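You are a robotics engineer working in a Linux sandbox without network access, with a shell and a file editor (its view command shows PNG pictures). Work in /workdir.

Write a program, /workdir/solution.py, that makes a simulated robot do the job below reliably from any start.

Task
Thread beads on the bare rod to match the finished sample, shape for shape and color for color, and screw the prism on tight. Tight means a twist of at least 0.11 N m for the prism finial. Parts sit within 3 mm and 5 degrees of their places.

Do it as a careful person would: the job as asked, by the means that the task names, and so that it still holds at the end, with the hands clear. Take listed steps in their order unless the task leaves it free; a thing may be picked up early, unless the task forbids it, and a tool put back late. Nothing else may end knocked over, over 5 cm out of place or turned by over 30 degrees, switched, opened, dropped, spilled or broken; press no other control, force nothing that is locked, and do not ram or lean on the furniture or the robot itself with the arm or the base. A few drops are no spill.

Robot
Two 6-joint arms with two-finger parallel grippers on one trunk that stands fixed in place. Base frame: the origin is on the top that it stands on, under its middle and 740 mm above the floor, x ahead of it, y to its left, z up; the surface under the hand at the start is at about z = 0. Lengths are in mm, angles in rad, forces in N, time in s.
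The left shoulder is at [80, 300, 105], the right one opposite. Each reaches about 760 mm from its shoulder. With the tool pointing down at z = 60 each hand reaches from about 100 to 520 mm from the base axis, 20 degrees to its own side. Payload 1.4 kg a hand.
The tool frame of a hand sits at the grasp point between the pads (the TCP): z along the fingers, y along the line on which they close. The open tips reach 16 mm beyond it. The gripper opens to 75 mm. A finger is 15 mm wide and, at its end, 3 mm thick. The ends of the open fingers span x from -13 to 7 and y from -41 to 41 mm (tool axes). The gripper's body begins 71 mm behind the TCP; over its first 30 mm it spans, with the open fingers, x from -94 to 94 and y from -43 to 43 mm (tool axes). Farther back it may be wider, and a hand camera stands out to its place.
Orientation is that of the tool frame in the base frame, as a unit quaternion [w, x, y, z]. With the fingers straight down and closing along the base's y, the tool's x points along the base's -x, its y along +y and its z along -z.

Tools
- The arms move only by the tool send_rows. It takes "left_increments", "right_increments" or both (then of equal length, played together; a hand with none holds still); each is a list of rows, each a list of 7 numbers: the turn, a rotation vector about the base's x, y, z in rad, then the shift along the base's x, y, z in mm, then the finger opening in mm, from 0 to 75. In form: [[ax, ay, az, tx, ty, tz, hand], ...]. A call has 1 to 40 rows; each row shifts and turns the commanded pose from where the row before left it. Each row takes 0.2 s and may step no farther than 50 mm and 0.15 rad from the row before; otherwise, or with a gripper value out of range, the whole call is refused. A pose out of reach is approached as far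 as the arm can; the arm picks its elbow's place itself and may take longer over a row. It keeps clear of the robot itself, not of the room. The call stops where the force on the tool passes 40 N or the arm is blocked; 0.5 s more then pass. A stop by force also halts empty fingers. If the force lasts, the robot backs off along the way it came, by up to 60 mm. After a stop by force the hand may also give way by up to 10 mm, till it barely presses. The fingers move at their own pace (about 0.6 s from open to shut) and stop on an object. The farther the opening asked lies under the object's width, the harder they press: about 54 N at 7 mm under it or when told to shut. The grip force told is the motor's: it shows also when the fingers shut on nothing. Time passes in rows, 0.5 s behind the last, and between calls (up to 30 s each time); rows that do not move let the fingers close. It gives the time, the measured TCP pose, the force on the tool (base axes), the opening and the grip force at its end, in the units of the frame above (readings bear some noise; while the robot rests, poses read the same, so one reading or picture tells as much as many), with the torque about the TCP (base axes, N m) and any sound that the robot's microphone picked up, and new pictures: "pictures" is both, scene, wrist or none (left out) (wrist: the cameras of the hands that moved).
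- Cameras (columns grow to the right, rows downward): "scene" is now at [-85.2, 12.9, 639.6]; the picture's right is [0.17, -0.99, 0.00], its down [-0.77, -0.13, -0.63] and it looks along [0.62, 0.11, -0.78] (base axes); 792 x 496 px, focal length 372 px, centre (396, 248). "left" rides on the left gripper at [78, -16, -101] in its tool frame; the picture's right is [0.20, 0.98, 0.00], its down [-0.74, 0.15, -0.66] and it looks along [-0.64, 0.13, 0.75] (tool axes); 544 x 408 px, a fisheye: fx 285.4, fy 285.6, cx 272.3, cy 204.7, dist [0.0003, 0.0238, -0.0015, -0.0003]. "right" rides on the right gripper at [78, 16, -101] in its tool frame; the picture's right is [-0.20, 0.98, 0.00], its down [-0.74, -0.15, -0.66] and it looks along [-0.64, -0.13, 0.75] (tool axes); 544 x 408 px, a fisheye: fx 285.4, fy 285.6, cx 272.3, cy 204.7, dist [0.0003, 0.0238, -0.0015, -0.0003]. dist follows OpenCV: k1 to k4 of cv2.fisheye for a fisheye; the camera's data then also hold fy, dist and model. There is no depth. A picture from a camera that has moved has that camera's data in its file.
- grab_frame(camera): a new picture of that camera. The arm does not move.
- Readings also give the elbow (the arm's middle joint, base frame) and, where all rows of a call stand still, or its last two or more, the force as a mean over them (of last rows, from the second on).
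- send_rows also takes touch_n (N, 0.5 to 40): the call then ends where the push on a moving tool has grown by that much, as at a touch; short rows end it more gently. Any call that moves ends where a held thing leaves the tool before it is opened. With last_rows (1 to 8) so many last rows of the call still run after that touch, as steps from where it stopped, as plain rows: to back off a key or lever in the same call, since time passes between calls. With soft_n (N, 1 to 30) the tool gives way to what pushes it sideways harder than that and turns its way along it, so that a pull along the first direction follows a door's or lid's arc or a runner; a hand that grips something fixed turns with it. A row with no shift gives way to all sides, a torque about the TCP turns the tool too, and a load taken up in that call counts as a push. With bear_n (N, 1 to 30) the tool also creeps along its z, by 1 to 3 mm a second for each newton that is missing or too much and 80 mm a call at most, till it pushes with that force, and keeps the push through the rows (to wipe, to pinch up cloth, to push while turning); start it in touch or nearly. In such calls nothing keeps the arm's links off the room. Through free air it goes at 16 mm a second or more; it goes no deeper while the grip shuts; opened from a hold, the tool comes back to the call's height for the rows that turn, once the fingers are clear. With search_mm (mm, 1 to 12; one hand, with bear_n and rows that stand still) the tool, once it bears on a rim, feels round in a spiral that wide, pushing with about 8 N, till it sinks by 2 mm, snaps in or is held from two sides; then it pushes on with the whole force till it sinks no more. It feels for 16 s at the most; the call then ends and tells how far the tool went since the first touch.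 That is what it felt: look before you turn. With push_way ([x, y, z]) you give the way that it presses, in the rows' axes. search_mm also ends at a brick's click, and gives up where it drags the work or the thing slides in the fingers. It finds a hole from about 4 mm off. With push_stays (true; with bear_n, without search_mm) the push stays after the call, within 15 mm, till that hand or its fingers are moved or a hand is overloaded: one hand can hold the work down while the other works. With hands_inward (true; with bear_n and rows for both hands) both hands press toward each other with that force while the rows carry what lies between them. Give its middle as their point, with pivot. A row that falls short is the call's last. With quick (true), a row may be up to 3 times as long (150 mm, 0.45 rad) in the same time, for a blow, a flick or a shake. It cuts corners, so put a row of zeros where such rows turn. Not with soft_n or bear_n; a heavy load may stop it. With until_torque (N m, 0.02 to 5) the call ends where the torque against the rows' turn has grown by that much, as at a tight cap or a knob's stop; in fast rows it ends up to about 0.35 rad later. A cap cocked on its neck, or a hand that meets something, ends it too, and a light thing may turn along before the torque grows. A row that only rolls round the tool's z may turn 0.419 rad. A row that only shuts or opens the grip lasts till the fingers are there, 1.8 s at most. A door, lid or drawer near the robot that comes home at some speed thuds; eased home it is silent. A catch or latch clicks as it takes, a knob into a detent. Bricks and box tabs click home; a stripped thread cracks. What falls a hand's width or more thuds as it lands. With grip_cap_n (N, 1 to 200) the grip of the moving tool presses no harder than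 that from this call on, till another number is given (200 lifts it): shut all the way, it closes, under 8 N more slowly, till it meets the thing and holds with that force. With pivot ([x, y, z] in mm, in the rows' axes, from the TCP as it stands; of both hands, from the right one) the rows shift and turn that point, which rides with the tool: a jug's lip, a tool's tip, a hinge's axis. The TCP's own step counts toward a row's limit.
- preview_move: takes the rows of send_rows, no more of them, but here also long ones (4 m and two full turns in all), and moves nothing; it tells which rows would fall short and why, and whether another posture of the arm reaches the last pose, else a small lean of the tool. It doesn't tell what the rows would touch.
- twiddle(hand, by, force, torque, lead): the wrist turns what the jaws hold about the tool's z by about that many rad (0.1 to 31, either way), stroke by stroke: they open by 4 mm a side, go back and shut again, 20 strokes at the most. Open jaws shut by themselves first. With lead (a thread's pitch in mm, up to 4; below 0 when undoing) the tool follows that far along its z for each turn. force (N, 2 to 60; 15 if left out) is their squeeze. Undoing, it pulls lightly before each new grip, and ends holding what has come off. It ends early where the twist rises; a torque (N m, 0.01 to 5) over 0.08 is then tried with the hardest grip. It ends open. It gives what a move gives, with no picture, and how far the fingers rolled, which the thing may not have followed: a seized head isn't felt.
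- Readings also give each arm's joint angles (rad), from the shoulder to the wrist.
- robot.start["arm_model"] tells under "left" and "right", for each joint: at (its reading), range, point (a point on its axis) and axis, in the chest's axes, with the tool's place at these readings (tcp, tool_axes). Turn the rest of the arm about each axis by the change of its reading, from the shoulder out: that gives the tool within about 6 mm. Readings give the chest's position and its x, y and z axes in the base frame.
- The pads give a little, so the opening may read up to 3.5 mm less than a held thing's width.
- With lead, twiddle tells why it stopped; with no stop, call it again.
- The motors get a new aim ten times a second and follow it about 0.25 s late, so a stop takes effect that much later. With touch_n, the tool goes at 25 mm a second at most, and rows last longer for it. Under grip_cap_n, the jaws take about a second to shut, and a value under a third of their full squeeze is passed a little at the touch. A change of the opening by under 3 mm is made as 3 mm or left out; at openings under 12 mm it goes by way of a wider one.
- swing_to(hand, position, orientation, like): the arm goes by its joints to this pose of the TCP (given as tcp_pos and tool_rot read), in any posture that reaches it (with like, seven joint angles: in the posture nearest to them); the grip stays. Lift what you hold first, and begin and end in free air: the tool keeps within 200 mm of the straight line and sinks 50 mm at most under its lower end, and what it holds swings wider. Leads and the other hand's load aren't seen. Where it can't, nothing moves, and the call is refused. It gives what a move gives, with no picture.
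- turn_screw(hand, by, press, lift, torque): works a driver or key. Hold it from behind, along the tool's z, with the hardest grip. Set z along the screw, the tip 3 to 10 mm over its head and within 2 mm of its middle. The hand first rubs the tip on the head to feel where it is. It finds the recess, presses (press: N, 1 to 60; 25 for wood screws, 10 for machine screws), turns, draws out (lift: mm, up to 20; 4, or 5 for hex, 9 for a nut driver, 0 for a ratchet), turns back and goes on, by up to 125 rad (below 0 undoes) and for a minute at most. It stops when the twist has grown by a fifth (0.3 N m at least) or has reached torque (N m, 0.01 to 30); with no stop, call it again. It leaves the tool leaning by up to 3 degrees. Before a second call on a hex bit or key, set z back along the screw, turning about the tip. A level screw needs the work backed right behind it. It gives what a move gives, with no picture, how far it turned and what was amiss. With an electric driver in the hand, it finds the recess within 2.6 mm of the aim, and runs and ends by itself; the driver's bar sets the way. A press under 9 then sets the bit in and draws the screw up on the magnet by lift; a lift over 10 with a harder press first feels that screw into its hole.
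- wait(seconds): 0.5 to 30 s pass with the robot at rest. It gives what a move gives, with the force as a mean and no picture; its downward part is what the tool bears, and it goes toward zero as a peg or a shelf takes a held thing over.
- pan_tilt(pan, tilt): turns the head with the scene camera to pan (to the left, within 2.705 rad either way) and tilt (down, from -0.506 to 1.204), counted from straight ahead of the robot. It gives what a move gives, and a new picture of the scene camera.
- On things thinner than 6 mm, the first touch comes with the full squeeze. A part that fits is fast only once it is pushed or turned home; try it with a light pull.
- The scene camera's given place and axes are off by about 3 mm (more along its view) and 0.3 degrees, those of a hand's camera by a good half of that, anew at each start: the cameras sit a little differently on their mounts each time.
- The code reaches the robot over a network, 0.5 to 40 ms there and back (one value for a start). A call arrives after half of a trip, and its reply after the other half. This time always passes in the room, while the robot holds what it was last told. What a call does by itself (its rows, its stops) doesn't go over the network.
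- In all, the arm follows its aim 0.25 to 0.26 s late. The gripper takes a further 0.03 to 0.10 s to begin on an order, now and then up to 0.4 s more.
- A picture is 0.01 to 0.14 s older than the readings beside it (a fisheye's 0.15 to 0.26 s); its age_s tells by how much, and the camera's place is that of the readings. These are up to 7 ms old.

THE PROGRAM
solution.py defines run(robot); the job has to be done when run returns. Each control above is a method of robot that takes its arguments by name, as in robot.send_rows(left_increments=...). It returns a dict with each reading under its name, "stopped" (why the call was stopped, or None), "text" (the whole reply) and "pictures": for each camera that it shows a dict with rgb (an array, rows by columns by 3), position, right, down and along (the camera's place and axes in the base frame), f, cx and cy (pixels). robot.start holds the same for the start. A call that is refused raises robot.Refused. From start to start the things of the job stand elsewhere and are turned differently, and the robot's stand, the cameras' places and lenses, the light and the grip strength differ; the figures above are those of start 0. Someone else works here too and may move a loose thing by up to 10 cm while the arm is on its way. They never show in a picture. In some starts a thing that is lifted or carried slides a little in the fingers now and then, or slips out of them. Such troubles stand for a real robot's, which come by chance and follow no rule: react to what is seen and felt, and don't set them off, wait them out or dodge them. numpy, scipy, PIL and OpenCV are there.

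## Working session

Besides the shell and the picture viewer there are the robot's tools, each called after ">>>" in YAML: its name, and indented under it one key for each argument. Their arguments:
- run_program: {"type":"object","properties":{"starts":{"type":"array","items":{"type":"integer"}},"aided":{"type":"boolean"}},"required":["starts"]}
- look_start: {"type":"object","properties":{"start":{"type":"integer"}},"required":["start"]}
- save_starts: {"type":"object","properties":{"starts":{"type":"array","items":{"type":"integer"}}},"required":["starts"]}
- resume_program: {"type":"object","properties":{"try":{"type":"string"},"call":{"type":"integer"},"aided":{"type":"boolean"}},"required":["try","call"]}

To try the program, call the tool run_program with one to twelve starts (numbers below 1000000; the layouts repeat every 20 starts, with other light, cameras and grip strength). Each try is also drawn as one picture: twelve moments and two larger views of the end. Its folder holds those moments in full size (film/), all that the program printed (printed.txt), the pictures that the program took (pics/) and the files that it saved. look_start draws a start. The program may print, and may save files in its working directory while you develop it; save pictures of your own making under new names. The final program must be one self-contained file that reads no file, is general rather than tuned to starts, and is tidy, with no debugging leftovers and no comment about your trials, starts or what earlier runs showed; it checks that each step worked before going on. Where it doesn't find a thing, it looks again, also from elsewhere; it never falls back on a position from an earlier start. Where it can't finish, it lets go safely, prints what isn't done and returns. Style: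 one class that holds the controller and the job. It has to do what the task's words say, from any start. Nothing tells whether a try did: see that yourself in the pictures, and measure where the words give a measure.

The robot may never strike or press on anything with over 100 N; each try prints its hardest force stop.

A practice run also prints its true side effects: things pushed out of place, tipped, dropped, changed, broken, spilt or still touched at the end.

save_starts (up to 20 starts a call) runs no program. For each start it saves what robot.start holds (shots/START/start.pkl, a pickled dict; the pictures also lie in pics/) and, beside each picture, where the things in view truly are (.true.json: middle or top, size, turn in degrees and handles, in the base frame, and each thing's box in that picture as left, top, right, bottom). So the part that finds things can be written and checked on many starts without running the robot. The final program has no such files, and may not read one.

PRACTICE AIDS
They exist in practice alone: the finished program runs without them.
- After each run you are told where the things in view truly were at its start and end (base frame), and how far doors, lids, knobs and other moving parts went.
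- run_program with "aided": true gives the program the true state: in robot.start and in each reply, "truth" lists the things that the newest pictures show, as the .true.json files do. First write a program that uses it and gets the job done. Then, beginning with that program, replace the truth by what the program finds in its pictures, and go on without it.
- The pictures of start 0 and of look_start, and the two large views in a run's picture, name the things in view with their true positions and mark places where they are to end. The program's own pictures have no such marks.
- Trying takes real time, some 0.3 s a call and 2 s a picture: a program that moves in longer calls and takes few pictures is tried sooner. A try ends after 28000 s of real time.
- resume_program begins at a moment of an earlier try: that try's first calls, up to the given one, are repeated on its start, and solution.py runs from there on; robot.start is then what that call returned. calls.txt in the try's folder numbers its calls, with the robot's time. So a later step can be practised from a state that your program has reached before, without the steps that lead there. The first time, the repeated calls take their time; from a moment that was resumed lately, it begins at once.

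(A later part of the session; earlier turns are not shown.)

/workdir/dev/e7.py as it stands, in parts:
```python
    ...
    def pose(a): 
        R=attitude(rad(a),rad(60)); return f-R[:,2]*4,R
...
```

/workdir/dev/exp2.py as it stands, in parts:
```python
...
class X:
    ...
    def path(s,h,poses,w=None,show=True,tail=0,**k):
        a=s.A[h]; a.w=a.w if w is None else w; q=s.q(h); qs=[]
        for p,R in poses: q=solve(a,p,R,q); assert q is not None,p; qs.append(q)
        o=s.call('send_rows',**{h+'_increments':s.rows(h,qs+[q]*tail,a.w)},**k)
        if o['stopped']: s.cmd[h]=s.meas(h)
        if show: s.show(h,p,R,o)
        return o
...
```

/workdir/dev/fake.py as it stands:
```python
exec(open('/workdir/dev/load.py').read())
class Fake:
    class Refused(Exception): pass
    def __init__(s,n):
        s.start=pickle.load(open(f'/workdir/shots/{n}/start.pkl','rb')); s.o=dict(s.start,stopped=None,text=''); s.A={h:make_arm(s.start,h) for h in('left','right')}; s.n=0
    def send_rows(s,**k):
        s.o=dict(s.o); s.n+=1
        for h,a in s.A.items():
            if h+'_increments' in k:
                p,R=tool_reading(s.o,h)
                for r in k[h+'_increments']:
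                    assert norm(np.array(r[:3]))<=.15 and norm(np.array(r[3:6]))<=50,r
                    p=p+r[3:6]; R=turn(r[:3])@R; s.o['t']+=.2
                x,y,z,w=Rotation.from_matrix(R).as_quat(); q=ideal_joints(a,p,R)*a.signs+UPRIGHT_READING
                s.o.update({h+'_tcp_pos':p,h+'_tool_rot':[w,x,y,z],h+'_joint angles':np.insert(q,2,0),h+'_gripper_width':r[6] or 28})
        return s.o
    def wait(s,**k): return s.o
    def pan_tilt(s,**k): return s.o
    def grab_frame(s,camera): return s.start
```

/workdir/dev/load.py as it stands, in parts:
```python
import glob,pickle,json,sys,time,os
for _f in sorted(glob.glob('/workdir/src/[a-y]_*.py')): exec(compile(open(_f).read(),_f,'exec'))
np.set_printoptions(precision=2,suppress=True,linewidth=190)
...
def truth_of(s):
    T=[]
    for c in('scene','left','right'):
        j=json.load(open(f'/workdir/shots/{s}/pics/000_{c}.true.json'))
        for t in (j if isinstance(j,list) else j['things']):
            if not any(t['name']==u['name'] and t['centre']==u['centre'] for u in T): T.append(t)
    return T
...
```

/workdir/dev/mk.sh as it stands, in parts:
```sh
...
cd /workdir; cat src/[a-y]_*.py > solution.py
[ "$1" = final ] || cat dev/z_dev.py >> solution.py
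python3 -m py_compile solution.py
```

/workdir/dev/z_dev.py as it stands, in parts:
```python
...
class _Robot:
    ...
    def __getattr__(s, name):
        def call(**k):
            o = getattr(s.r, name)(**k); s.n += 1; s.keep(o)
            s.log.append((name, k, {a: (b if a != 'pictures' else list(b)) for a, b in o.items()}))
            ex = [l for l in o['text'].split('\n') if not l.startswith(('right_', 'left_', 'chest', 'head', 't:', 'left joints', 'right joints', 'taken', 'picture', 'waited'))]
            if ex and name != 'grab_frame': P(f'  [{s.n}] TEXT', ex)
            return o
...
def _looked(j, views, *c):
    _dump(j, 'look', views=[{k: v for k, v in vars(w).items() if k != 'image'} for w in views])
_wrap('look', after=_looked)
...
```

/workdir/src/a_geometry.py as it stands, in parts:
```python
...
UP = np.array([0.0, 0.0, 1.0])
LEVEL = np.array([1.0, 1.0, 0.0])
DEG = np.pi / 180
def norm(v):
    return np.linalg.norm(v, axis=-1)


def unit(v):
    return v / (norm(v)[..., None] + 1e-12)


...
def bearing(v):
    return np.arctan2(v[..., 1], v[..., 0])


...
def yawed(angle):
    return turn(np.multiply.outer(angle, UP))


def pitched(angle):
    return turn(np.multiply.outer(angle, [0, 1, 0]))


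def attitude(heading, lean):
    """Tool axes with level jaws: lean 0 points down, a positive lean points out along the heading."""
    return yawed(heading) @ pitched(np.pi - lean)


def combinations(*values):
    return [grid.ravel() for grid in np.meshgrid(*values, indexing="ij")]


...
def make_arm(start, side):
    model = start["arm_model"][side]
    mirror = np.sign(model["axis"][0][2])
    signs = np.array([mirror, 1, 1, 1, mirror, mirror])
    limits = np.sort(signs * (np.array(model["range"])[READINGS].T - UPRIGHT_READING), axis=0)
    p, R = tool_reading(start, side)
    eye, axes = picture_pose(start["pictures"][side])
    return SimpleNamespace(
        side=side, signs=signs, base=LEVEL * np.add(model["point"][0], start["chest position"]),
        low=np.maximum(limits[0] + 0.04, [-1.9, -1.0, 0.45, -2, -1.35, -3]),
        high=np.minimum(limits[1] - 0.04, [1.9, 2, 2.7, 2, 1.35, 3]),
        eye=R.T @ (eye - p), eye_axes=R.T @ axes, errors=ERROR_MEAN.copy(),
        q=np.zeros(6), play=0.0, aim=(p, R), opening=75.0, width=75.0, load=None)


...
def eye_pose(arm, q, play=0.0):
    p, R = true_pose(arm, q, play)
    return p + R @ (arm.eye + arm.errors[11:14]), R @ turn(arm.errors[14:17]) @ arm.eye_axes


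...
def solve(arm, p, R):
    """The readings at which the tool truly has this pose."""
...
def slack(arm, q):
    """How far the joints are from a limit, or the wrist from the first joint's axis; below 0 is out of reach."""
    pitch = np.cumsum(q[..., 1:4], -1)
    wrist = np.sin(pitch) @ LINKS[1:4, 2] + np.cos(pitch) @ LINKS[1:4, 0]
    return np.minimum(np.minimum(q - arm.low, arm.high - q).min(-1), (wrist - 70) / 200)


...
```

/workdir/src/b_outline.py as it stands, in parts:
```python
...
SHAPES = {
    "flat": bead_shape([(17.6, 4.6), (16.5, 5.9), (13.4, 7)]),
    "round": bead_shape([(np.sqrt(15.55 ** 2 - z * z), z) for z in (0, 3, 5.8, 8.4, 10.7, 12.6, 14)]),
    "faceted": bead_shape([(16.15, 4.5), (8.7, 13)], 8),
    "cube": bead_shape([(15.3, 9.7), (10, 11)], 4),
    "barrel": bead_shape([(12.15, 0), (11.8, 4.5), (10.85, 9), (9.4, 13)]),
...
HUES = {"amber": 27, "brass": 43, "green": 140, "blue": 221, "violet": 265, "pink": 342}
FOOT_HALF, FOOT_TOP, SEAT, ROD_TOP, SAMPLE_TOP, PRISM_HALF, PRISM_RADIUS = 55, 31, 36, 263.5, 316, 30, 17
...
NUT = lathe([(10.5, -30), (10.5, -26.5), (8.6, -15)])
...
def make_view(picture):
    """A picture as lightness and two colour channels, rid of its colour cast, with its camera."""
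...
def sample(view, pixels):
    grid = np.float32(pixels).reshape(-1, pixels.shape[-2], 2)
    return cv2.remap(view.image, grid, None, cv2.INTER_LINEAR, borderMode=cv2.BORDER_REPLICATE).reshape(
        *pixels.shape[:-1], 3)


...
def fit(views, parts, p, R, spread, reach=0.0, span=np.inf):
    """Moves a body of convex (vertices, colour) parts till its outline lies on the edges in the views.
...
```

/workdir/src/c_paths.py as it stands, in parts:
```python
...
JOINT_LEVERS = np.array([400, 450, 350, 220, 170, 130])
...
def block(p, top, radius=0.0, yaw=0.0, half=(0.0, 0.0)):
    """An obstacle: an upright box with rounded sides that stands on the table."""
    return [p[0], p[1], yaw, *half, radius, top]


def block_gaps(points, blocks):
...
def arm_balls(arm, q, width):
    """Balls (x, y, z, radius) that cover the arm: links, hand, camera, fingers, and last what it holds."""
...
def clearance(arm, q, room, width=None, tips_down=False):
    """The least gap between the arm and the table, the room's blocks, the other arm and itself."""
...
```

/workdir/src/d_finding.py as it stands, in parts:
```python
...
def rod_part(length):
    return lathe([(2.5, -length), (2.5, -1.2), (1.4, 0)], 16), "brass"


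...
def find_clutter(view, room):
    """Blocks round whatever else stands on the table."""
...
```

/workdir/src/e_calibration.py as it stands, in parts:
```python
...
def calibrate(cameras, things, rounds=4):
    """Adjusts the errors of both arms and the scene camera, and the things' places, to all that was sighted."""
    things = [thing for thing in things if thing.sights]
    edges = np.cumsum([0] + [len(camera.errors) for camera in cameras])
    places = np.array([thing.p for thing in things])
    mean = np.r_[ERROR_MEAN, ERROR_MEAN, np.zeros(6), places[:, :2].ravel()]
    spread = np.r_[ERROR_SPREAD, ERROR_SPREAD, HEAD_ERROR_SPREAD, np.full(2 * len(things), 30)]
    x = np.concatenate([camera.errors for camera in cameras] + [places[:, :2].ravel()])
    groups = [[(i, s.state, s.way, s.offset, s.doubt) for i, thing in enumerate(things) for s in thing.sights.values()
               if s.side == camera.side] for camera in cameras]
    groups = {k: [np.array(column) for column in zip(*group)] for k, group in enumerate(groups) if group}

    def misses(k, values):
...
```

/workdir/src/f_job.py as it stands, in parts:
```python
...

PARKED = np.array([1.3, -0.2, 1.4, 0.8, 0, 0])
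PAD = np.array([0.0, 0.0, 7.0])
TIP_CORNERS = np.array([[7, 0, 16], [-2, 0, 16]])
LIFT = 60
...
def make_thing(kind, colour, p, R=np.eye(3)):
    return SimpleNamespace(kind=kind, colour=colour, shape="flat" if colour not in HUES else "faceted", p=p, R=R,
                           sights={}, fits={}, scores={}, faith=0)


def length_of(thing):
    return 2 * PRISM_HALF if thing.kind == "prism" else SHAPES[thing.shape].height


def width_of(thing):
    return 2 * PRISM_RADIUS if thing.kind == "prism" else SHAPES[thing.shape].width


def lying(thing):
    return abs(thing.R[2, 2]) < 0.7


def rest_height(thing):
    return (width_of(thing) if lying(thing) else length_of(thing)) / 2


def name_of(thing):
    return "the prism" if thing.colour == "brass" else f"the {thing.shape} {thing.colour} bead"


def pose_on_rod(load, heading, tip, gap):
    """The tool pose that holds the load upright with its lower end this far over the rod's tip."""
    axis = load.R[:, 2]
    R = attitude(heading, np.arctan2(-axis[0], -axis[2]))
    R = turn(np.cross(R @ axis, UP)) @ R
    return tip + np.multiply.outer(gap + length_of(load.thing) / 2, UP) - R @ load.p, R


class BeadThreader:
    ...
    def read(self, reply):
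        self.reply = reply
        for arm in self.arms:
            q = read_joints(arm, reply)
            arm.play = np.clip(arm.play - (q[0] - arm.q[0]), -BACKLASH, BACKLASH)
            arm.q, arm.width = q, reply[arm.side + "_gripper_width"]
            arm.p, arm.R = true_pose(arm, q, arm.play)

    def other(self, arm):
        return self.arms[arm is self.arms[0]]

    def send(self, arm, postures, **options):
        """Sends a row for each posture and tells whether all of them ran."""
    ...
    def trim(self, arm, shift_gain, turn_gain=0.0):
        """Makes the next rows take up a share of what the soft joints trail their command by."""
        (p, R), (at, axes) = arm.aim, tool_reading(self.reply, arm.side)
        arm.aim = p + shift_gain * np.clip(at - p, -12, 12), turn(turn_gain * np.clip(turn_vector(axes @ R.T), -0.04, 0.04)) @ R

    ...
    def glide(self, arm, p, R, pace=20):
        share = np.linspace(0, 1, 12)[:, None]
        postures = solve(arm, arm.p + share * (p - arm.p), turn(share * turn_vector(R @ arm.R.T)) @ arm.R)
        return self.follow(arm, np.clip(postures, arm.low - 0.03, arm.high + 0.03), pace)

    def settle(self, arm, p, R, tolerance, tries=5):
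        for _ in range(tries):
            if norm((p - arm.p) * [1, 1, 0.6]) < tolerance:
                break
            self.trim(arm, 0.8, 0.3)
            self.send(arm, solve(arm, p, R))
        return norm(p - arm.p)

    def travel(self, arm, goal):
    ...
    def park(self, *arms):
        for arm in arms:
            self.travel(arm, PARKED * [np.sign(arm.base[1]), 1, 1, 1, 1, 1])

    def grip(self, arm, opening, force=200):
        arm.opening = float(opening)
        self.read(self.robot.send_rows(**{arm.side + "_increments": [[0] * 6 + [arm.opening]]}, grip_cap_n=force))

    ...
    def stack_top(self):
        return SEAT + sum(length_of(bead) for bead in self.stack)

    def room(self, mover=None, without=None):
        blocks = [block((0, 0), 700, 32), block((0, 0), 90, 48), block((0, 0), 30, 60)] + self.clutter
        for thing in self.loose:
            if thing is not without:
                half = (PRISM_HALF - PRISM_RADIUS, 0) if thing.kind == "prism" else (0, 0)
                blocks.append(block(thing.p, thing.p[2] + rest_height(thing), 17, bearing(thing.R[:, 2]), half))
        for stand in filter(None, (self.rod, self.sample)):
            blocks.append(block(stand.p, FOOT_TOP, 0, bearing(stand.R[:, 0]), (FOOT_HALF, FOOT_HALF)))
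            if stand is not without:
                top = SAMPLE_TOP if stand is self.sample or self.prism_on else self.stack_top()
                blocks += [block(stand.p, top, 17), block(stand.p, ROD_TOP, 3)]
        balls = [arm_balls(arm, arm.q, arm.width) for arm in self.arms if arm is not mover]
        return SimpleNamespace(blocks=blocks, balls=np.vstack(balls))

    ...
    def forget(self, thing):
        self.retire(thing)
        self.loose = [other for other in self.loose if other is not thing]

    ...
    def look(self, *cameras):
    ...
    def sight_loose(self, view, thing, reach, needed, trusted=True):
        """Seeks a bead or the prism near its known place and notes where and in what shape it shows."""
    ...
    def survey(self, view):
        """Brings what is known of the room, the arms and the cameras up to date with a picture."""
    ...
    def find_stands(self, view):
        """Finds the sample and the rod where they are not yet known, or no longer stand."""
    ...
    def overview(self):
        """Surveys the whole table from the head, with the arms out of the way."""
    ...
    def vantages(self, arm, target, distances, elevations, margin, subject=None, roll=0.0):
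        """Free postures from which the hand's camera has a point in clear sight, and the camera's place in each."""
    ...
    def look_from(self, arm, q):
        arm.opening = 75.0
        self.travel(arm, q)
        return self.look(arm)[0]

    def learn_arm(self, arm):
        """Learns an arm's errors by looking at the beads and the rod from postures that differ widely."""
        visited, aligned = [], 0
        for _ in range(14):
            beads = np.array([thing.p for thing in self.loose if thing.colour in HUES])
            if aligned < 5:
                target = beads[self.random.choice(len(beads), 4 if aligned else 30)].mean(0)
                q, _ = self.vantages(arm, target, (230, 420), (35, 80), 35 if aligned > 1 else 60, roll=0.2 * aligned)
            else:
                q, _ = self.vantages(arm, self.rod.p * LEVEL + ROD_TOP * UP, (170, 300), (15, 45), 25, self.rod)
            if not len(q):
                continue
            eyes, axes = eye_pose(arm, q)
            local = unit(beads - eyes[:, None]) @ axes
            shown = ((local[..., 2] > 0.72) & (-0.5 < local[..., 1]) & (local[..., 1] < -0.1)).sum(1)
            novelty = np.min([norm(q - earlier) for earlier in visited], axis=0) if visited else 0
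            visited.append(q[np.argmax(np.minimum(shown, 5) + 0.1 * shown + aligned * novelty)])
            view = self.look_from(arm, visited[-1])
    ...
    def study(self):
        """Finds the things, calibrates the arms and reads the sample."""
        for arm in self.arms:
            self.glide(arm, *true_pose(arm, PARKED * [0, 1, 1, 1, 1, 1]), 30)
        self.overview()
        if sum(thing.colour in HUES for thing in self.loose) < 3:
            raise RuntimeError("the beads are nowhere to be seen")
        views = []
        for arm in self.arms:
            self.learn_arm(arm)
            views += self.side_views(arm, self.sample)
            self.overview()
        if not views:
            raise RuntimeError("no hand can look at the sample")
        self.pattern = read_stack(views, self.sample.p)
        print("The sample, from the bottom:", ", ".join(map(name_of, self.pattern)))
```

View /workdir/tmp/m.png

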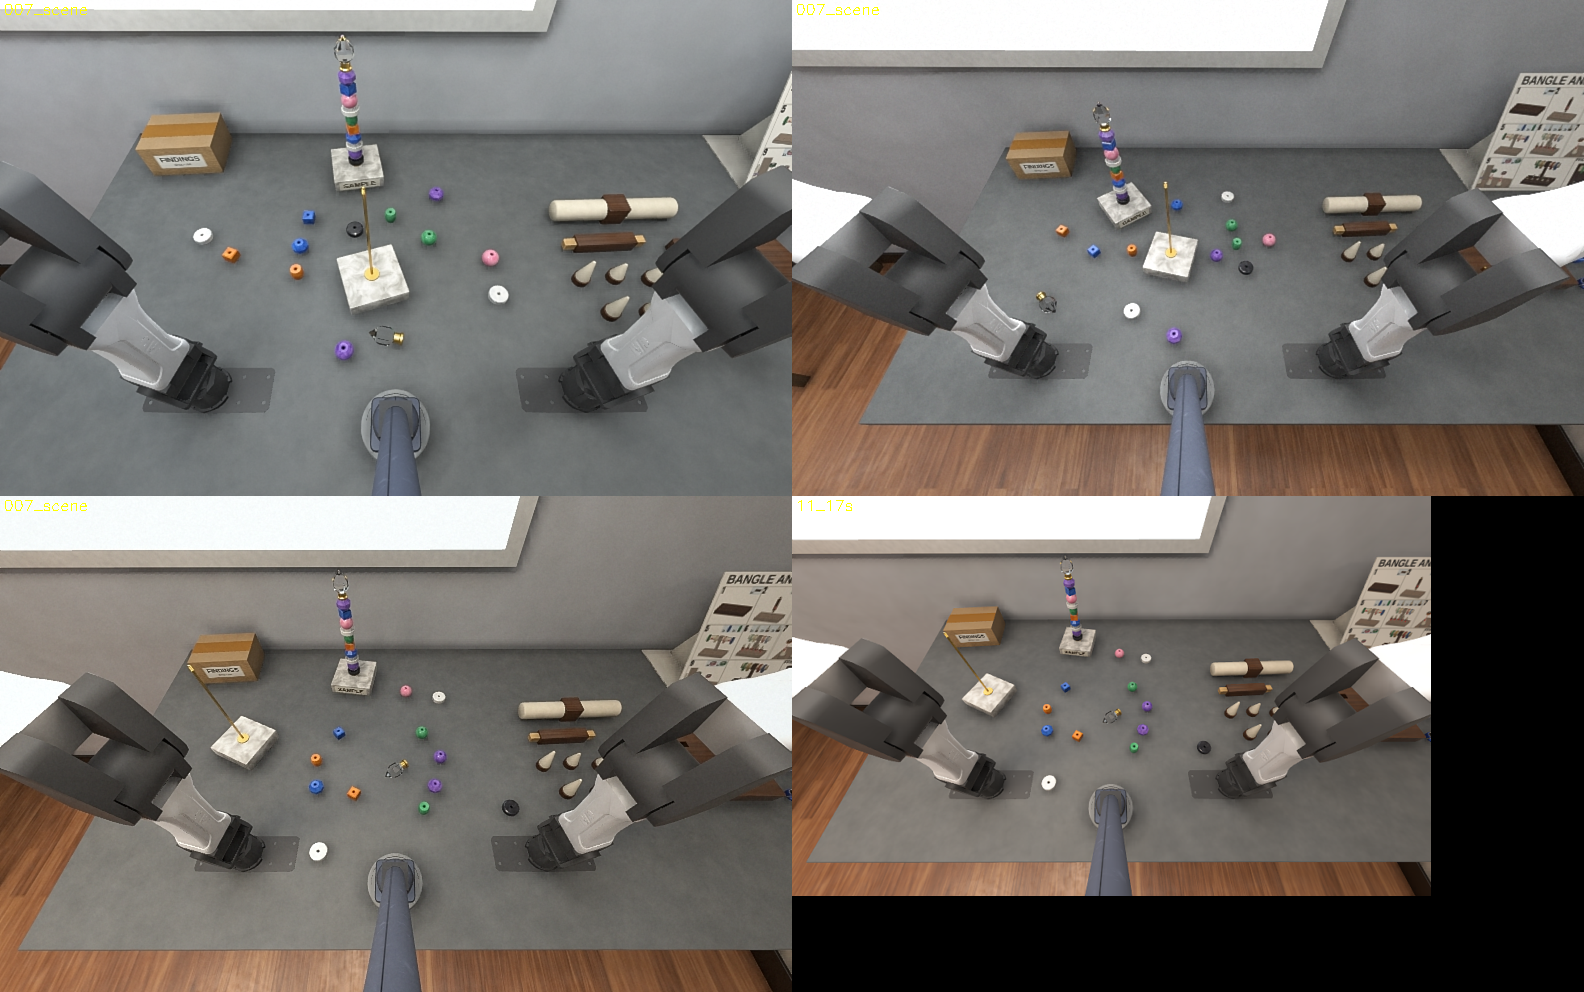

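```bash
cd /workdir; python3 - <<'E'
s=open('src/f_job.py').read()
s=s.replace("blocks = [block((0, 0), 700, 32), block((0, 0), 90, 48), block((0, 0), 30, 60)] + self.clutter","blocks = HEAD_POLE + self.clutter")
s=s.replace("PAD = np.array","HEAD_POLE = [block((0, 0), 25, 60), block((0, 0), 90, 46), block((-35, 0), 250, 35), block((-130, 0), 560, 45)]\nPAD = np.array")
open('src/f_job.py','w').write(s)
s=open('src/e_calibration.py').read()
s=s.replace("places = np.array([thing.p for thing in things])","places = np.reshape([thing.p for thing in things], (-1, 3))")
open('src/e_calibration.py','w').write(s)
s=open('dev/z_dev.py').read()
s=s.replace("s.log.append((name,","s.pics = {**s.__dict__.get('pics', {}), **(o.get('pictures') or {})}\n            s.log.append((name,")
s=s.replace("for w in views])","for w in views], png=[cv2.imencode('.png', j.robot.pics[w.camera.side]['rgb'])[1] for w in views])")
open('dev/z_dev.py','w').write(s)
E
cat >> dev/load.py <<'E'
def restore(path):
    d=pickle.load(open(path,'rb')); j=BeadThreader.__new__(BeadThreader); j.__dict__.update(d['state']); j.reply=d['reply']; j.T=d['truth']; views=[]
    for w,png in zip(d.get('views',[]),d.get('png',[])):
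        v=make_view(dict(rgb=cv2.imdecode(png,1),position=[0,0,0],right=[1,0,0],down=[0,1,0],along=[0,0,1],f=1,cx=0,cy=0)); vars(v).update(w); views.append(v)
    return j,views
def looks(run): return sorted(glob.glob(f'/workdir/runs/{run}/st/*_look.pkl'))
def at(run,n): return restore([f for f in looks(run) if int(os.path.basename(f)[:4])<=n][-1])
E
cat > src/g_handling.py <<'E'
    # ------------------------------------------------------------ choosing and planning

    def wanted(self):
        """The loose thing that goes on the rod next, or None if none is known."""
        slots = self.pattern[len(self.stack):]
        if not slots:
            prisms = [thing for thing in self.loose if thing.kind == "prism"]
            return max(prisms, key=lambda thing: thing.faith + thing.scores["prism"], default=None)
        slots = [slot for slot in slots if slot.colour == slots[0].colour]
        beads = [thing for thing in self.loose if thing.colour == slots[0].colour]
        misfit = np.full((len(slots), len(beads) + len(slots)), 0.1)
        for i, slot in enumerate(slots):
            for k, bead in enumerate(beads):
                common = max(slot.scores[shape] + bead.scores[shape] for shape in bead.scores)
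                misfit[i, k] = slot.scores[slot.shape] + bead.scores[bead.shape] - common - 0.01 * bead.faith
        choice = linear_sum_assignment(misfit)[1][0]
        return beads[choice] if choice < len(beads) else None

    def seek(self):
        """The thing that goes on next; the hands' cameras comb the table if the head does not see it."""
        spots = [self.rod.p + [110, 0, -18], self.sample.p + [90, 0, -18]]
        spots += [np.array([x, y, 13.0]) for x in (330, 540, 120) for y in (120, -120, 370, -370)]
        for spot in spots:
            for arm in sorted(self.arms, key=lambda arm: norm(arm.base - spot)):
                if self.wanted() is not None:
                    return self.wanted()
                self.park(self.other(arm))
                q, eyes = self.vantages(arm, spot, (220, 420), (35, 85), 30)
                if len(q):
                    self.survey(self.look_from(arm, q[np.argmax(unit(eyes - spot)[:, 2])]))
        return self.wanted()

    def rod_heading(self, arm, load):
        """The best heading at which this arm can put its load on the rod, and its merit (-inf if there is none)."""
        headings = bearing(self.rod.p - arm.base) + np.arange(-70, 71, 5) * DEG
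        gaps = np.array([[-10 if load.thing.kind == "prism" else -50], [10], [28]])
        q = solve(arm, *pose_on_rod(load, headings, self.rod_tip(), gaps))
        free, gap = slack(arm, q).min(0), clearance(arm, q, self.room(arm, self.rod), 50).min(0)
        across = np.abs(np.sin(headings - bearing(self.rod.p - self.other(arm).base)))
        merit = np.where((free > 0.03) & (gap > 12), 10 * np.minimum(free, 0.2) + np.minimum(gap, 40) / 20 + across
                         - 0.7 * np.abs(q[1, :, 4]), -np.inf)
        return headings[np.argmax(merit)], merit.max()

    def over_table(self, arm, p, R, room, opening):
        """For tool poses at the table: the postures above them, and a merit that is -inf where the way down is barred."""
        q = solve(arm, p + np.multiply.outer([[0], [LIFT / 2], [LIFT]], UP), R)
        free, gap = slack(arm, q).min(0), np.full(len(p), -1.0)
        gap[free > 0.01] = clearance(arm, q[:, free > 0.01], room, opening, tips_down=True).min(0)
        return q[2], np.where(gap > 0, 10 * np.minimum(free, 0.15) + 1.5 * np.sqrt(np.clip(gap, 0, 18))
                              - 0.7 * np.abs(q[0, :, 4]) - 0.3 * np.abs(q[0, :, 5]), -np.inf)

    def grasps(self, arm, thing, room):
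        """The ways in which an arm can take a thing, best first."""
        if lying(thing):
            heading, lean = combinations(bearing(thing.R[:, 2]) + [0, np.pi], np.arange(-30, 46, 7.5) * DEG)
        else:
            sides = SHAPES[thing.shape].sides
            heading, lean = combinations(bearing(thing.R[:, 0]) + (np.arange(sides) + 0.5) * 2 * np.pi / sides,
                                         np.array([-15, 0, 15, 30, 34, 38, 42, 46]) * DEG)
        R = attitude(heading, lean)
        p = thing.p - R @ PAD
        p[:, 2] = np.maximum(p[:, 2], thing.p[2] - rest_height(thing) + 1.5 - (R @ TIP_CORNERS.T)[:, 2].min(1))
        opening = width_of(thing) + 17
        above, merit = self.over_table(arm, p, R, room, opening)
        merit = merit + 2 * np.exp(-norm((above - arm.q) * JOINT_LEVERS) / 40) - lying(thing) * lean
        return [SimpleNamespace(arm=arm, p=p[i], R=R[i], lean=lean[i], above=above[i], merit=merit[i], opening=opening,
                                load=make_load(thing, p[i], R[i])) for i in np.argsort(-merit) if merit[i] > -np.inf]

    def direct_grasp(self, thing, known_as):
        """The best grasp with which a thing can go straight to the rod."""
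        best = None
        for arm in self.arms:
            at_rod = {}
            for grasp in self.grasps(arm, thing, self.room(arm, known_as, parked=True)):
                key = tuple(np.round(grasp.load.R[:, 2], 2))
                if key not in at_rod:
                    at_rod[key] = self.rod_heading(arm, grasp.load)[1]
                grasp.merit += at_rod[key]
                if grasp.merit > (-np.inf if best is None else best.merit):
                    best = grasp
        return best

    def handy_place(self, arm, load, lean):
        """A free place to put a load down, if possible one from which it can go straight to the rod."""
        room = self.room(arm, load.thing, parked=True)
        spots = self.random.uniform([130, -330, 0], [480, 330, 0], (4000, 3))
        space = np.minimum(block_gaps(spots, room.blocks), 70)
        spots, space = spots[space > 40][:500] + rest_height(load.thing) * UP, space[space > 40][:500]
        R = attitude(bearing(spots - arm.base) + self.random.uniform(-2, 2, len(spots)), lean)
        p = spots - R @ load.p
        above, merit = self.over_table(arm, p, R, room, width_of(load.thing) + 17)
        merit, places = merit + space / 15, []
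        for i in self.random.permutation(np.argsort(-merit)[:min(120, np.isfinite(merit).sum())])[:40]:
            moved = SimpleNamespace(**{**vars(load.thing), "p": spots[i], "R": R[i] @ load.rest_axes})
            then = self.direct_grasp(moved, load.thing)
            places.append(SimpleNamespace(p=p[i], R=R[i], above=above[i], thing=moved, useful=then is not None,
                                          merit=merit[i] + (then.merit if then else -10)))
            if sum(place.useful for place in places) == 8:
                break
        return max(places, key=lambda place: place.merit, default=None)

    def plan_grasp(self, thing):
        best = self.direct_grasp(thing, thing)
        if best is not None and best.merit > 6.5:
            return best
        for arm in self.arms:
            for grasp in self.grasps(arm, thing, self.room(arm, thing, parked=True))[:1]:
                place = self.handy_place(arm, grasp.load, grasp.lean)
                grasp.merit -= 0 if place and place.useful else 20
                if place and (best is None or grasp.merit > best.merit):
                    best, grasp.load.relayed = grasp, True
        if best is None:
            raise RuntimeError(f"no hand can get at {name_of(thing)}")
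        return best

    # ------------------------------------------------------------ handling

    def approach(self):
        """Brings a hand over the next thing and makes sure of it from close by; gives the grasp."""
        for _ in range(8):
            thing = self.seek()
            if thing is None:
                break
            grasp = self.plan_grasp(thing)
            arm = grasp.arm
            self.park(self.other(arm))
            view = self.look_from(arm, grasp.above)
            self.survey(view)
            if view.key not in thing.fits and not self.sight_loose(view, thing, 14, 0.5):
                self.forget(thing)
                self.overview()
            elif self.wanted() is thing:
                grasp = self.plan_grasp(thing)
                if grasp.arm is arm and norm((grasp.above - arm.q) * JOINT_LEVERS) < 90:
                    return grasp
        raise RuntimeError("the next piece was not found")

    def take(self, grasp):
        arm, thing = grasp.arm, grasp.load.thing
        arm.opening = float(grasp.opening)
        self.travel(arm, grasp.above)
        for height, tolerance in ((32, 2), (6, 1.5), (0, 0.9)):
            self.glide(arm, grasp.p + height * UP, grasp.R, 10)
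            if self.settle(arm, grasp.p + height * UP, grasp.R, tolerance, 3) > 5:
                self.glide(arm, grasp.p + LIFT * UP, grasp.R)
                raise RuntimeError(f"the fingers did not get down round {name_of(thing)}")
        self.grip(arm, 0, 40)
        if -7 < arm.width - width_of(thing) < 5:
            self.forget(thing)
            arm.load = grasp.load
            arm.load.p = (thing.p - arm.p) @ arm.R * [1, 0, 1]
        else:
            self.grip(arm, grasp.opening)
        self.glide(arm, grasp.p + LIFT * UP, grasp.R)
        if arm.load is None:
            raise RuntimeError(f"the fingers did not close on {name_of(thing)}")

    def put_down(self, arm):
        load, arm.load = arm.load, None
        place = self.handy_place(arm, load, load.lean)
        arm.load = load
        if place is None:
            raise RuntimeError(f"there is no free place for {name_of(load.thing)}")
        self.travel(arm, place.above)
        self.glide(arm, place.p + 10 * UP, place.R)
        self.settle(arm, place.p + 10 * UP, place.R, 2, 3)
        self.glide(arm, place.p - 2 * UP, place.R, 3)
        arm.load = None
        self.grip(arm, width_of(load.thing) + 17)
        self.loose.append(place.thing)
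        place.thing.fits, place.thing.faith = {}, 0
        self.glide(arm, place.p + LIFT * UP, place.R)

    def watch_from_side(self, holder):
        """Brings the other hand's camera to where it sees the rod's tip across the holder's line of sight."""
        arm, tip = self.other(holder), self.rod_tip()
        q, eyes = self.vantages(arm, tip, (170, 400), (2, 18), 25, self.rod)
        if not len(q):
            raise RuntimeError("no place to watch the rod from")
        along = unit((eyes - tip) * LEVEL) @ unit((eye_pose(holder, holder.q)[0] - tip) * LEVEL)
        arm.opening = 75.0
        self.travel(arm, q[np.argmin(norm(eyes - tip) + 300 * (along - 0.15) ** 2)])

    def measure_rod(self, views, tip):
        """Finds the rod's tip in both hands' pictures, and shifts the views to agree on it."""
        free = ROD_TOP - self.stack_top() - 1
        parts = [rod_part(min(free, length)) for length in (12, 45)]
        rod = fit(views, parts, tip, np.eye(3), [4, 4, 3, 0.004, 0.004, 0], 7)
        for view in views:
            single = fit([view], parts, rod.p, rod.R, [1, 1, 2, 0, 0, 0], 2)
            if single.match < 0.3:
                raise RuntimeError("the rod is not where it stood")
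            view.shift = rod.p - single.p
            view.p = view.p + view.shift
        return rod.p

    def measure_load(self, arm, views, reach):
        """Finds how the load sits in the fingers, and gives the middle of its lower end."""
        load, thing = arm.load, arm.load.thing
        parts = [(NUT, "brass")] if thing.kind == "prism" else [(SHAPES[thing.shape].vertices, thing.colour if thing.colour in HUES else None)]
        found = fit(views, parts, arm.p + arm.R @ load.p, arm.R @ load.R, [3, 3, 3, 0.015, 0.015, 0.05], reach)
        if found.match < 0.25:
            raise RuntimeError(f"{name_of(thing)} does not show in the fingers")
        load.p, load.R = (found.p - arm.p) @ arm.R, arm.R.T @ found.R
        return found.p - found.R[:, 2] * length_of(thing) / 2

    def enter(self, arm, heading, tip, depth):
        """Lowers the load in small steps, steering it sideways; tells whether it went this deep over the tip."""
        p, R = pose_on_rod(arm.load, heading, tip, 0)
        self.glide(arm, p + 2.5 * UP, R, 3)
        self.settle(arm, p + 2.5 * UP, R, 0.6, 6)
        for sunk in np.arange(0, depth + 9, 2):
            self.trim(arm, 0.8 * LEVEL)
            self.send(arm, solve(arm, p - np.outer([sunk - 1, sunk], UP), R))
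            if p[2] - arm.p[2] > depth:
                return norm((p - arm.p) * LEVEL) < 4
            if sunk - (p[2] - arm.p[2]) > 8:
                break
        return False

    def thread(self, arm):
        """Steers the load over the rod's tip by both hands' cameras, lowers it and lets go."""
        load, cameras, tip = arm.load, (arm, self.other(arm)), self.rod_tip()
        prism = load.thing.kind == "prism"
        heading = self.rod_heading(arm, load)[0]
        self.travel(arm, solve(arm, *pose_on_rod(load, heading, tip, 28)))
        self.settle(arm, *pose_on_rod(load, heading, tip, 22), 3)
        self.glide(arm, *pose_on_rod(load, heading, tip, 12), 5)
        try:
            self.watch_from_side(arm)
            for _ in range(8):
                views = self.look(*cameras)
                tip = self.measure_rod(views, tip)
                self.measure_load(arm, views, 8)
                if self.enter(arm, heading, tip, 3.5 if prism else 7):
                    after = self.look(*cameras)
                    for view, earlier in zip(after, views):
                        view.p = view.p + earlier.shift
                    end = self.measure_load(arm, after, 5) - tip
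                    if norm(end[:2]) < 3.5 and end[2] < (-2.5 if prism else -4.5):
                        break
                self.glide(arm, *pose_on_rod(load, heading, tip, 12), 5)
            else:
                raise RuntimeError(f"{name_of(load.thing)} would not go on the rod")
            if not prism:
                self.glide(arm, *pose_on_rod(load, heading, tip, max(-50, self.stack_top() + 2 - ROD_TOP)), 6)
            arm.load = None
            self.grip(arm, width_of(load.thing) + 22)
            self.prism_on = prism
            self.stack += [load.thing] * (not prism)
        finally:
            self.glide(arm, *pose_on_rod(load, heading, tip, 28), 15)

    def mount_next(self):
        """Puts the next bead, or after the last one the prism, on the rod."""
        for _ in range(10):
            try:
                grasp = self.approach()
                self.take(grasp)
                if grasp.load.relayed:
                    self.put_down(grasp.arm)
                else:
                    self.thread(grasp.arm)
                    self.overview()
                    return
            except RuntimeError as trouble:
                print(f"Trying again: {trouble}.")
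                for arm in self.arms:
                    if arm.load is not None:
                        self.overview()
                        self.put_down(arm)
            self.overview()
        raise RuntimeError("the next piece could not be put on")

    def run(self):
        self.study()
        while not self.prism_on:
            self.mount_next()
E
python3 - <<'E'
s=open('/workdir/src/f_job.py').read()
s=s.replace('''def pose_on_rod''','''def make_load(thing, p, R):
    """A thing as it sits in a tool that takes it at this pose."""
    axes = R.T @ thing.R
    if thing.kind == "bead" and lying(thing) and axes[0, 2] > 0:
        axes = axes * [1, -1, -1]
    return SimpleNamespace(thing=thing, p=(thing.p - p) @ R, R=axes, rest_axes=axes, lean=np.arctan2(-R[2, 0], -R[2, 2]),
                           size=PRISM_HALF if thing.kind == "prism" else 17, relayed=False)


def pose_on_rod''')
s=s.replace('''    def room(self, mover=None, without=None):
''','''    def rod_tip(self):
        return self.rod.p * LEVEL + ROD_TOP * UP

    def room(self, mover=None, without=None, parked=False):
''')
s=s.replace("balls = [arm_balls(arm, arm.q, arm.width) for arm in self.arms if arm is not mover]","balls = [arm_balls(arm, arm.parked if parked else arm.q, arm.width) for arm in self.arms if arm is not mover]")
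s=s.replace("self.travel(arm, PARKED * [np.sign(arm.base[1]), 1, 1, 1, 1, 1])","self.travel(arm, arm.parked)").replace("PARKED = np.array([1.3, -0.2, 1.4, 0.8, 0, 0])\n","").replace("PARKED * [0,","arm.parked * [0,").replace("self.rod.p * LEVEL + ROD_TOP * UP, (170","self.rod_tip(), (170")
open('/workdir/src/f_job.py','w').write(s)
s=open('/workdir/src/a_geometry.py').read()
s=s.replace("        q=np.zeros(6), play=0.0,","        parked=np.array([1.3 * np.sign(p[1]), -0.2, 1.4, 0.8, 0, 0]),\n        q=np.zeros(6), play=0.0,")
open('/workdir/src/a_geometry.py','w').write(s)
s=open('/workdir/src/g_handling.py').read()
s=s.replace("self.room(arm, self.rod), 50)","self.room(arm, self.rod, parked=True), 50)")
open('/workdir/src/g_handling.py','w').write(s)
E
cat >> dev/load.py <<'E'
COL={'onyx':'black','moonstone':'white','amethyst':'violet','lapis':'blue','amber':'amber','jade':'green','rose':'pink'}
E
cat > tmp/plan.py <<'E'
exec(open('dev/fake.py').read())
for s in range(20):
    f=Fake(s); j=BeadThreader(f); t0=time.time(); v,=j.look(j.head); j.find_stands(v); j.survey(v); j.clutter=find_clutter(v,j.room())
    for t in truth_of(s):
        if 'bead' in t['name'] or 'prism' in t['name']:
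            c=np.array(t['centre']); j.loose=[x for x in j.loose if norm(x.p-c)>25]
            if 'prism' in t['name']: th=make_thing('prism','brass',c,yawed(t['yaw']*DEG+np.pi)@pitched(np.pi/2))
            else: th=make_thing('bead',COL[t['name'].split()[1]],c,yawed(t['yaw']*DEG)); th.shape=t['name'].split()[0]
            j.loose.append(th)
    out=[]
    for th in j.loose:
        try:
            g=j.plan_grasp(th); d=j.direct_grasp(th,th) if g.load.relayed else None
            out.append(f"{th.shape[:2] if th.kind=='bead' else 'PR'}:{g.arm.side[0]}{g.lean/DEG:.0f}{'*' if g.load.relayed else ''}/{g.merit:.0f}"+(f"({d.merit:.0f})" if d else ''))
        except RuntimeError as e: out.append('NONE '+name_of(th))
    print(s,round(time.time()-t0),' '.join(out))
E
python3 tmp/plan.py
```

```text
Traceback (most recent call last):
  File "/workdir/tmp/plan.py", line 1, in <module>
    exec(open('dev/fake.py').read())
    ~~~~^^^^^^^^^^^^^^^^^^^^^^^^^^^^
  File "<string>", line 1, in <module>
  File "<string>", line 2, in <module>
  File "/workdir/src/g_handling.py", line 3
    def wanted(self):
IndentationError: unexpected indent
```

```bash
cd /workdir; python3 - <<'E'
s=open('dev/load.py').read()
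s=s.replace("for _f in sorted(glob.glob('/workdir/src/[a-y]_*.py')): exec(compile(open(_f).read(),_f,'exec'))","_s=''.join(open(_f).read() for _f in sorted(glob.glob('/workdir/src/[a-y]_*.py'))); open('/workdir/tmp/all.py','w').write(_s); exec(compile(_s,'/workdir/tmp/all.py','exec'))")
open('dev/load.py','w').write(s)
E
python3 tmp/plan.py
```

```text
0 2 ro:r42/13 fl:l42/12 ro:r42/12 fl:l42/13 fa:l38/12 cu:l38/11 ba:r42/13 fl:l42/13 ro:l42/13 cu:l42/12 fa:r42/12 PR:r7/12 ba:r42/12
1 3 fl:r46/11 ro:r42/12 fl:r42/12 fa:l42/12 cu:l-15*/6 ba:r42/13 fl:l42/12 ro:r42/12 cu:r42/12 fa:r42/12 PR:r-30/13 ro:r42/12 ba:r42/12
2 2 ro:r42/13 fl:l42/13 ro:r42/12 fl:r42/12 fa:r42/13 cu:l42/12 ba:l42/13 fl:r42/13 ro:r42/13 cu:r42/12 fa:r46/8 PR:r-15/13 ba:r42/13
3 4 ba:l42/12 fl:l42/12 ro:l42/12 fl:l42/12 fa:l42/12 cu:l42/11 ba:r42/11 fl:l42/12 ro:r42/12 cu:r42/12 fa:l42/12 PR:r-7*/8 ro:r42/12
4 3 PR:r-7/7 fl:r42/12 ro:r42/13 fl:r42/12 fa:r42/12 cu:r42/12 ba:r46/11 fl:r42/13 ro:r42/12 cu:r42/13 fa:r42/12 PR:r-7/12 ro:r42/11 ba:r42/13
5 6 PR:r45*/5 ro:r42/13 fl:r42/12 ro:r42/12 fl:r42/13 fa:r38/12 cu:r42/12 ba:r42/13 fl:r46/11 ro:r42/13 cu:l0*/8 fa:r42/12 PR:l-22/12 ba:r42/13
6 4 ro:r42/12 fl:r42/13 ro:l42/13 fl:l42/12 fa:l42/13 cu:l42/13 ba:l38/12 fl:r42/13 ro:r42/13 cu:r42/12 fa:l42/13 PR:r0*/8 ba:l42/12
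7 4 PR:l45*/5 ro:l42/13 fl:l42/13 ro:r46/10 fl:l42/13 cu:l42/12 ba:l42/13 fl:l42/12 ro:l42/12 cu:r46/10 fa:l38/11 PR:l-15/12 ba:l42/12
8 4 PR:l45*/5 ro:l42/13 fl:l42/13 ro:l42/11 fl:l42/13 fa:l38/10 cu:l42/12 ba:l42/12 fl:l42/12 ro:l42/13 cu:l42/13 fa:l42/11 PR:l-7/11 ba:l42/12
9 4 PR:l45*/3 fl:r42/13 ro:r42/12 fl:l42/13 fa:l42/12 cu:r42/11 ba:r42/13 fl:l42/12 ro:l42/13 cu:r42/11 fa:r42/11 PR:r0/13 ro:r42/13 ba:l42/12
10 3 ro:l42/12 fl:l42/11 ro:l42/12 fl:l42/12 fa:l42/12 cu:l42/12 ba:l42/13 fl:l34/7 ro:l42/13 cu:l0*/4 fa:l38/11 PR:r15/12 ba:l42/12
11 5 PR:l45*/3 ro:r42/12 fl:l42/12 ro:r42/12 fl:r42/12 fa:l34/10 cu:l42/12 ba:r42/12 fl:r42/13 ro:l42/13 cu:r42/13 fa:l42/12 PR:l-22*/7 ba:l42/12
12 4 PR:r-7/8 ba:l42/12 fl:r42/12 ro:l42/12 fl:l46/8 fa:r42/12 cu:l42/11 ba:l42/13 fl:r46/11 ro:l42/12 cu:l42/11 fa:r38/9 PR:l-7/13 ro:r42/12
13 2 fl:r42/13 ro:r42/13 fl:l42/13 fa:l42/12 cu:l42/12 ba:l42/13 fl:r42/13 ro:l42/13 NONE the cube blue bead fa:r42/12 PR:r-22/11 ba:r42/13 ro:r42/13
14 4 PR:r-22*/4 ba:r46/11 ro:l42/13 fl:l42/12 ro:l42/12 fl:l42/12 fa:l42/12 cu:r42/11 ba:l42/12 fl:l38/12 ro:r46/12 cu:l42/12 fa:l42/13 PR:l15/8
15 3 PR:l45*/3 fl:r42/12 ro:l42/13 fl:l42/12 fa:r42/12 cu:l42/13 ba:r42/13 fl:l42/13 ro:l42/13 cu:l42/12 fa:l42/12 PR:r-15/13 ba:l42/12 ro:r42/13
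16 5 PR:r45*/5 ro:r42/12 fl:r42/13 ro:r42/13 fl:r42/12 fa:l0*/4 cu:l42/12 ba:r42/13 fl:r42/13 ro:r42/13 cu:r38/12 fa:l42/9 PR:r-30*/6 ba:r42/13
17 87 PR:l45*/5 fl:l30*/-12 ro:l15*/-12 fl:l30*/-12 fa:r0*/-12 cu:r0*/-12 ba:r15*/-12 fl:l15*/-12 ro:r-15*/-12 cu:l0*/-12 fa:r0*/-12 PR:l-15/12 ro:r0*/-12 ba:l0*/-12
18 3 PR:r-15/8 ro:l42/11 fl:l42/13 ro:l42/13 fl:r42/13 cu:r42/12 ba:l42/12 fl:l42/12 ro:r42/13 cu:l42/12 fa:l42/12 PR:l-30/12 ba:r42/13
19 4 PR:r45*/5 ro:r42/13 fl:r42/13 ro:l42/12 fl:l42/13 fa:r42/13 cu:l38/11 ba:l42/12 fl:r38/8 ro:l42/12 NONE the cube blue bead fa:l42/13 PR:l0/13 ba:l42/12
```

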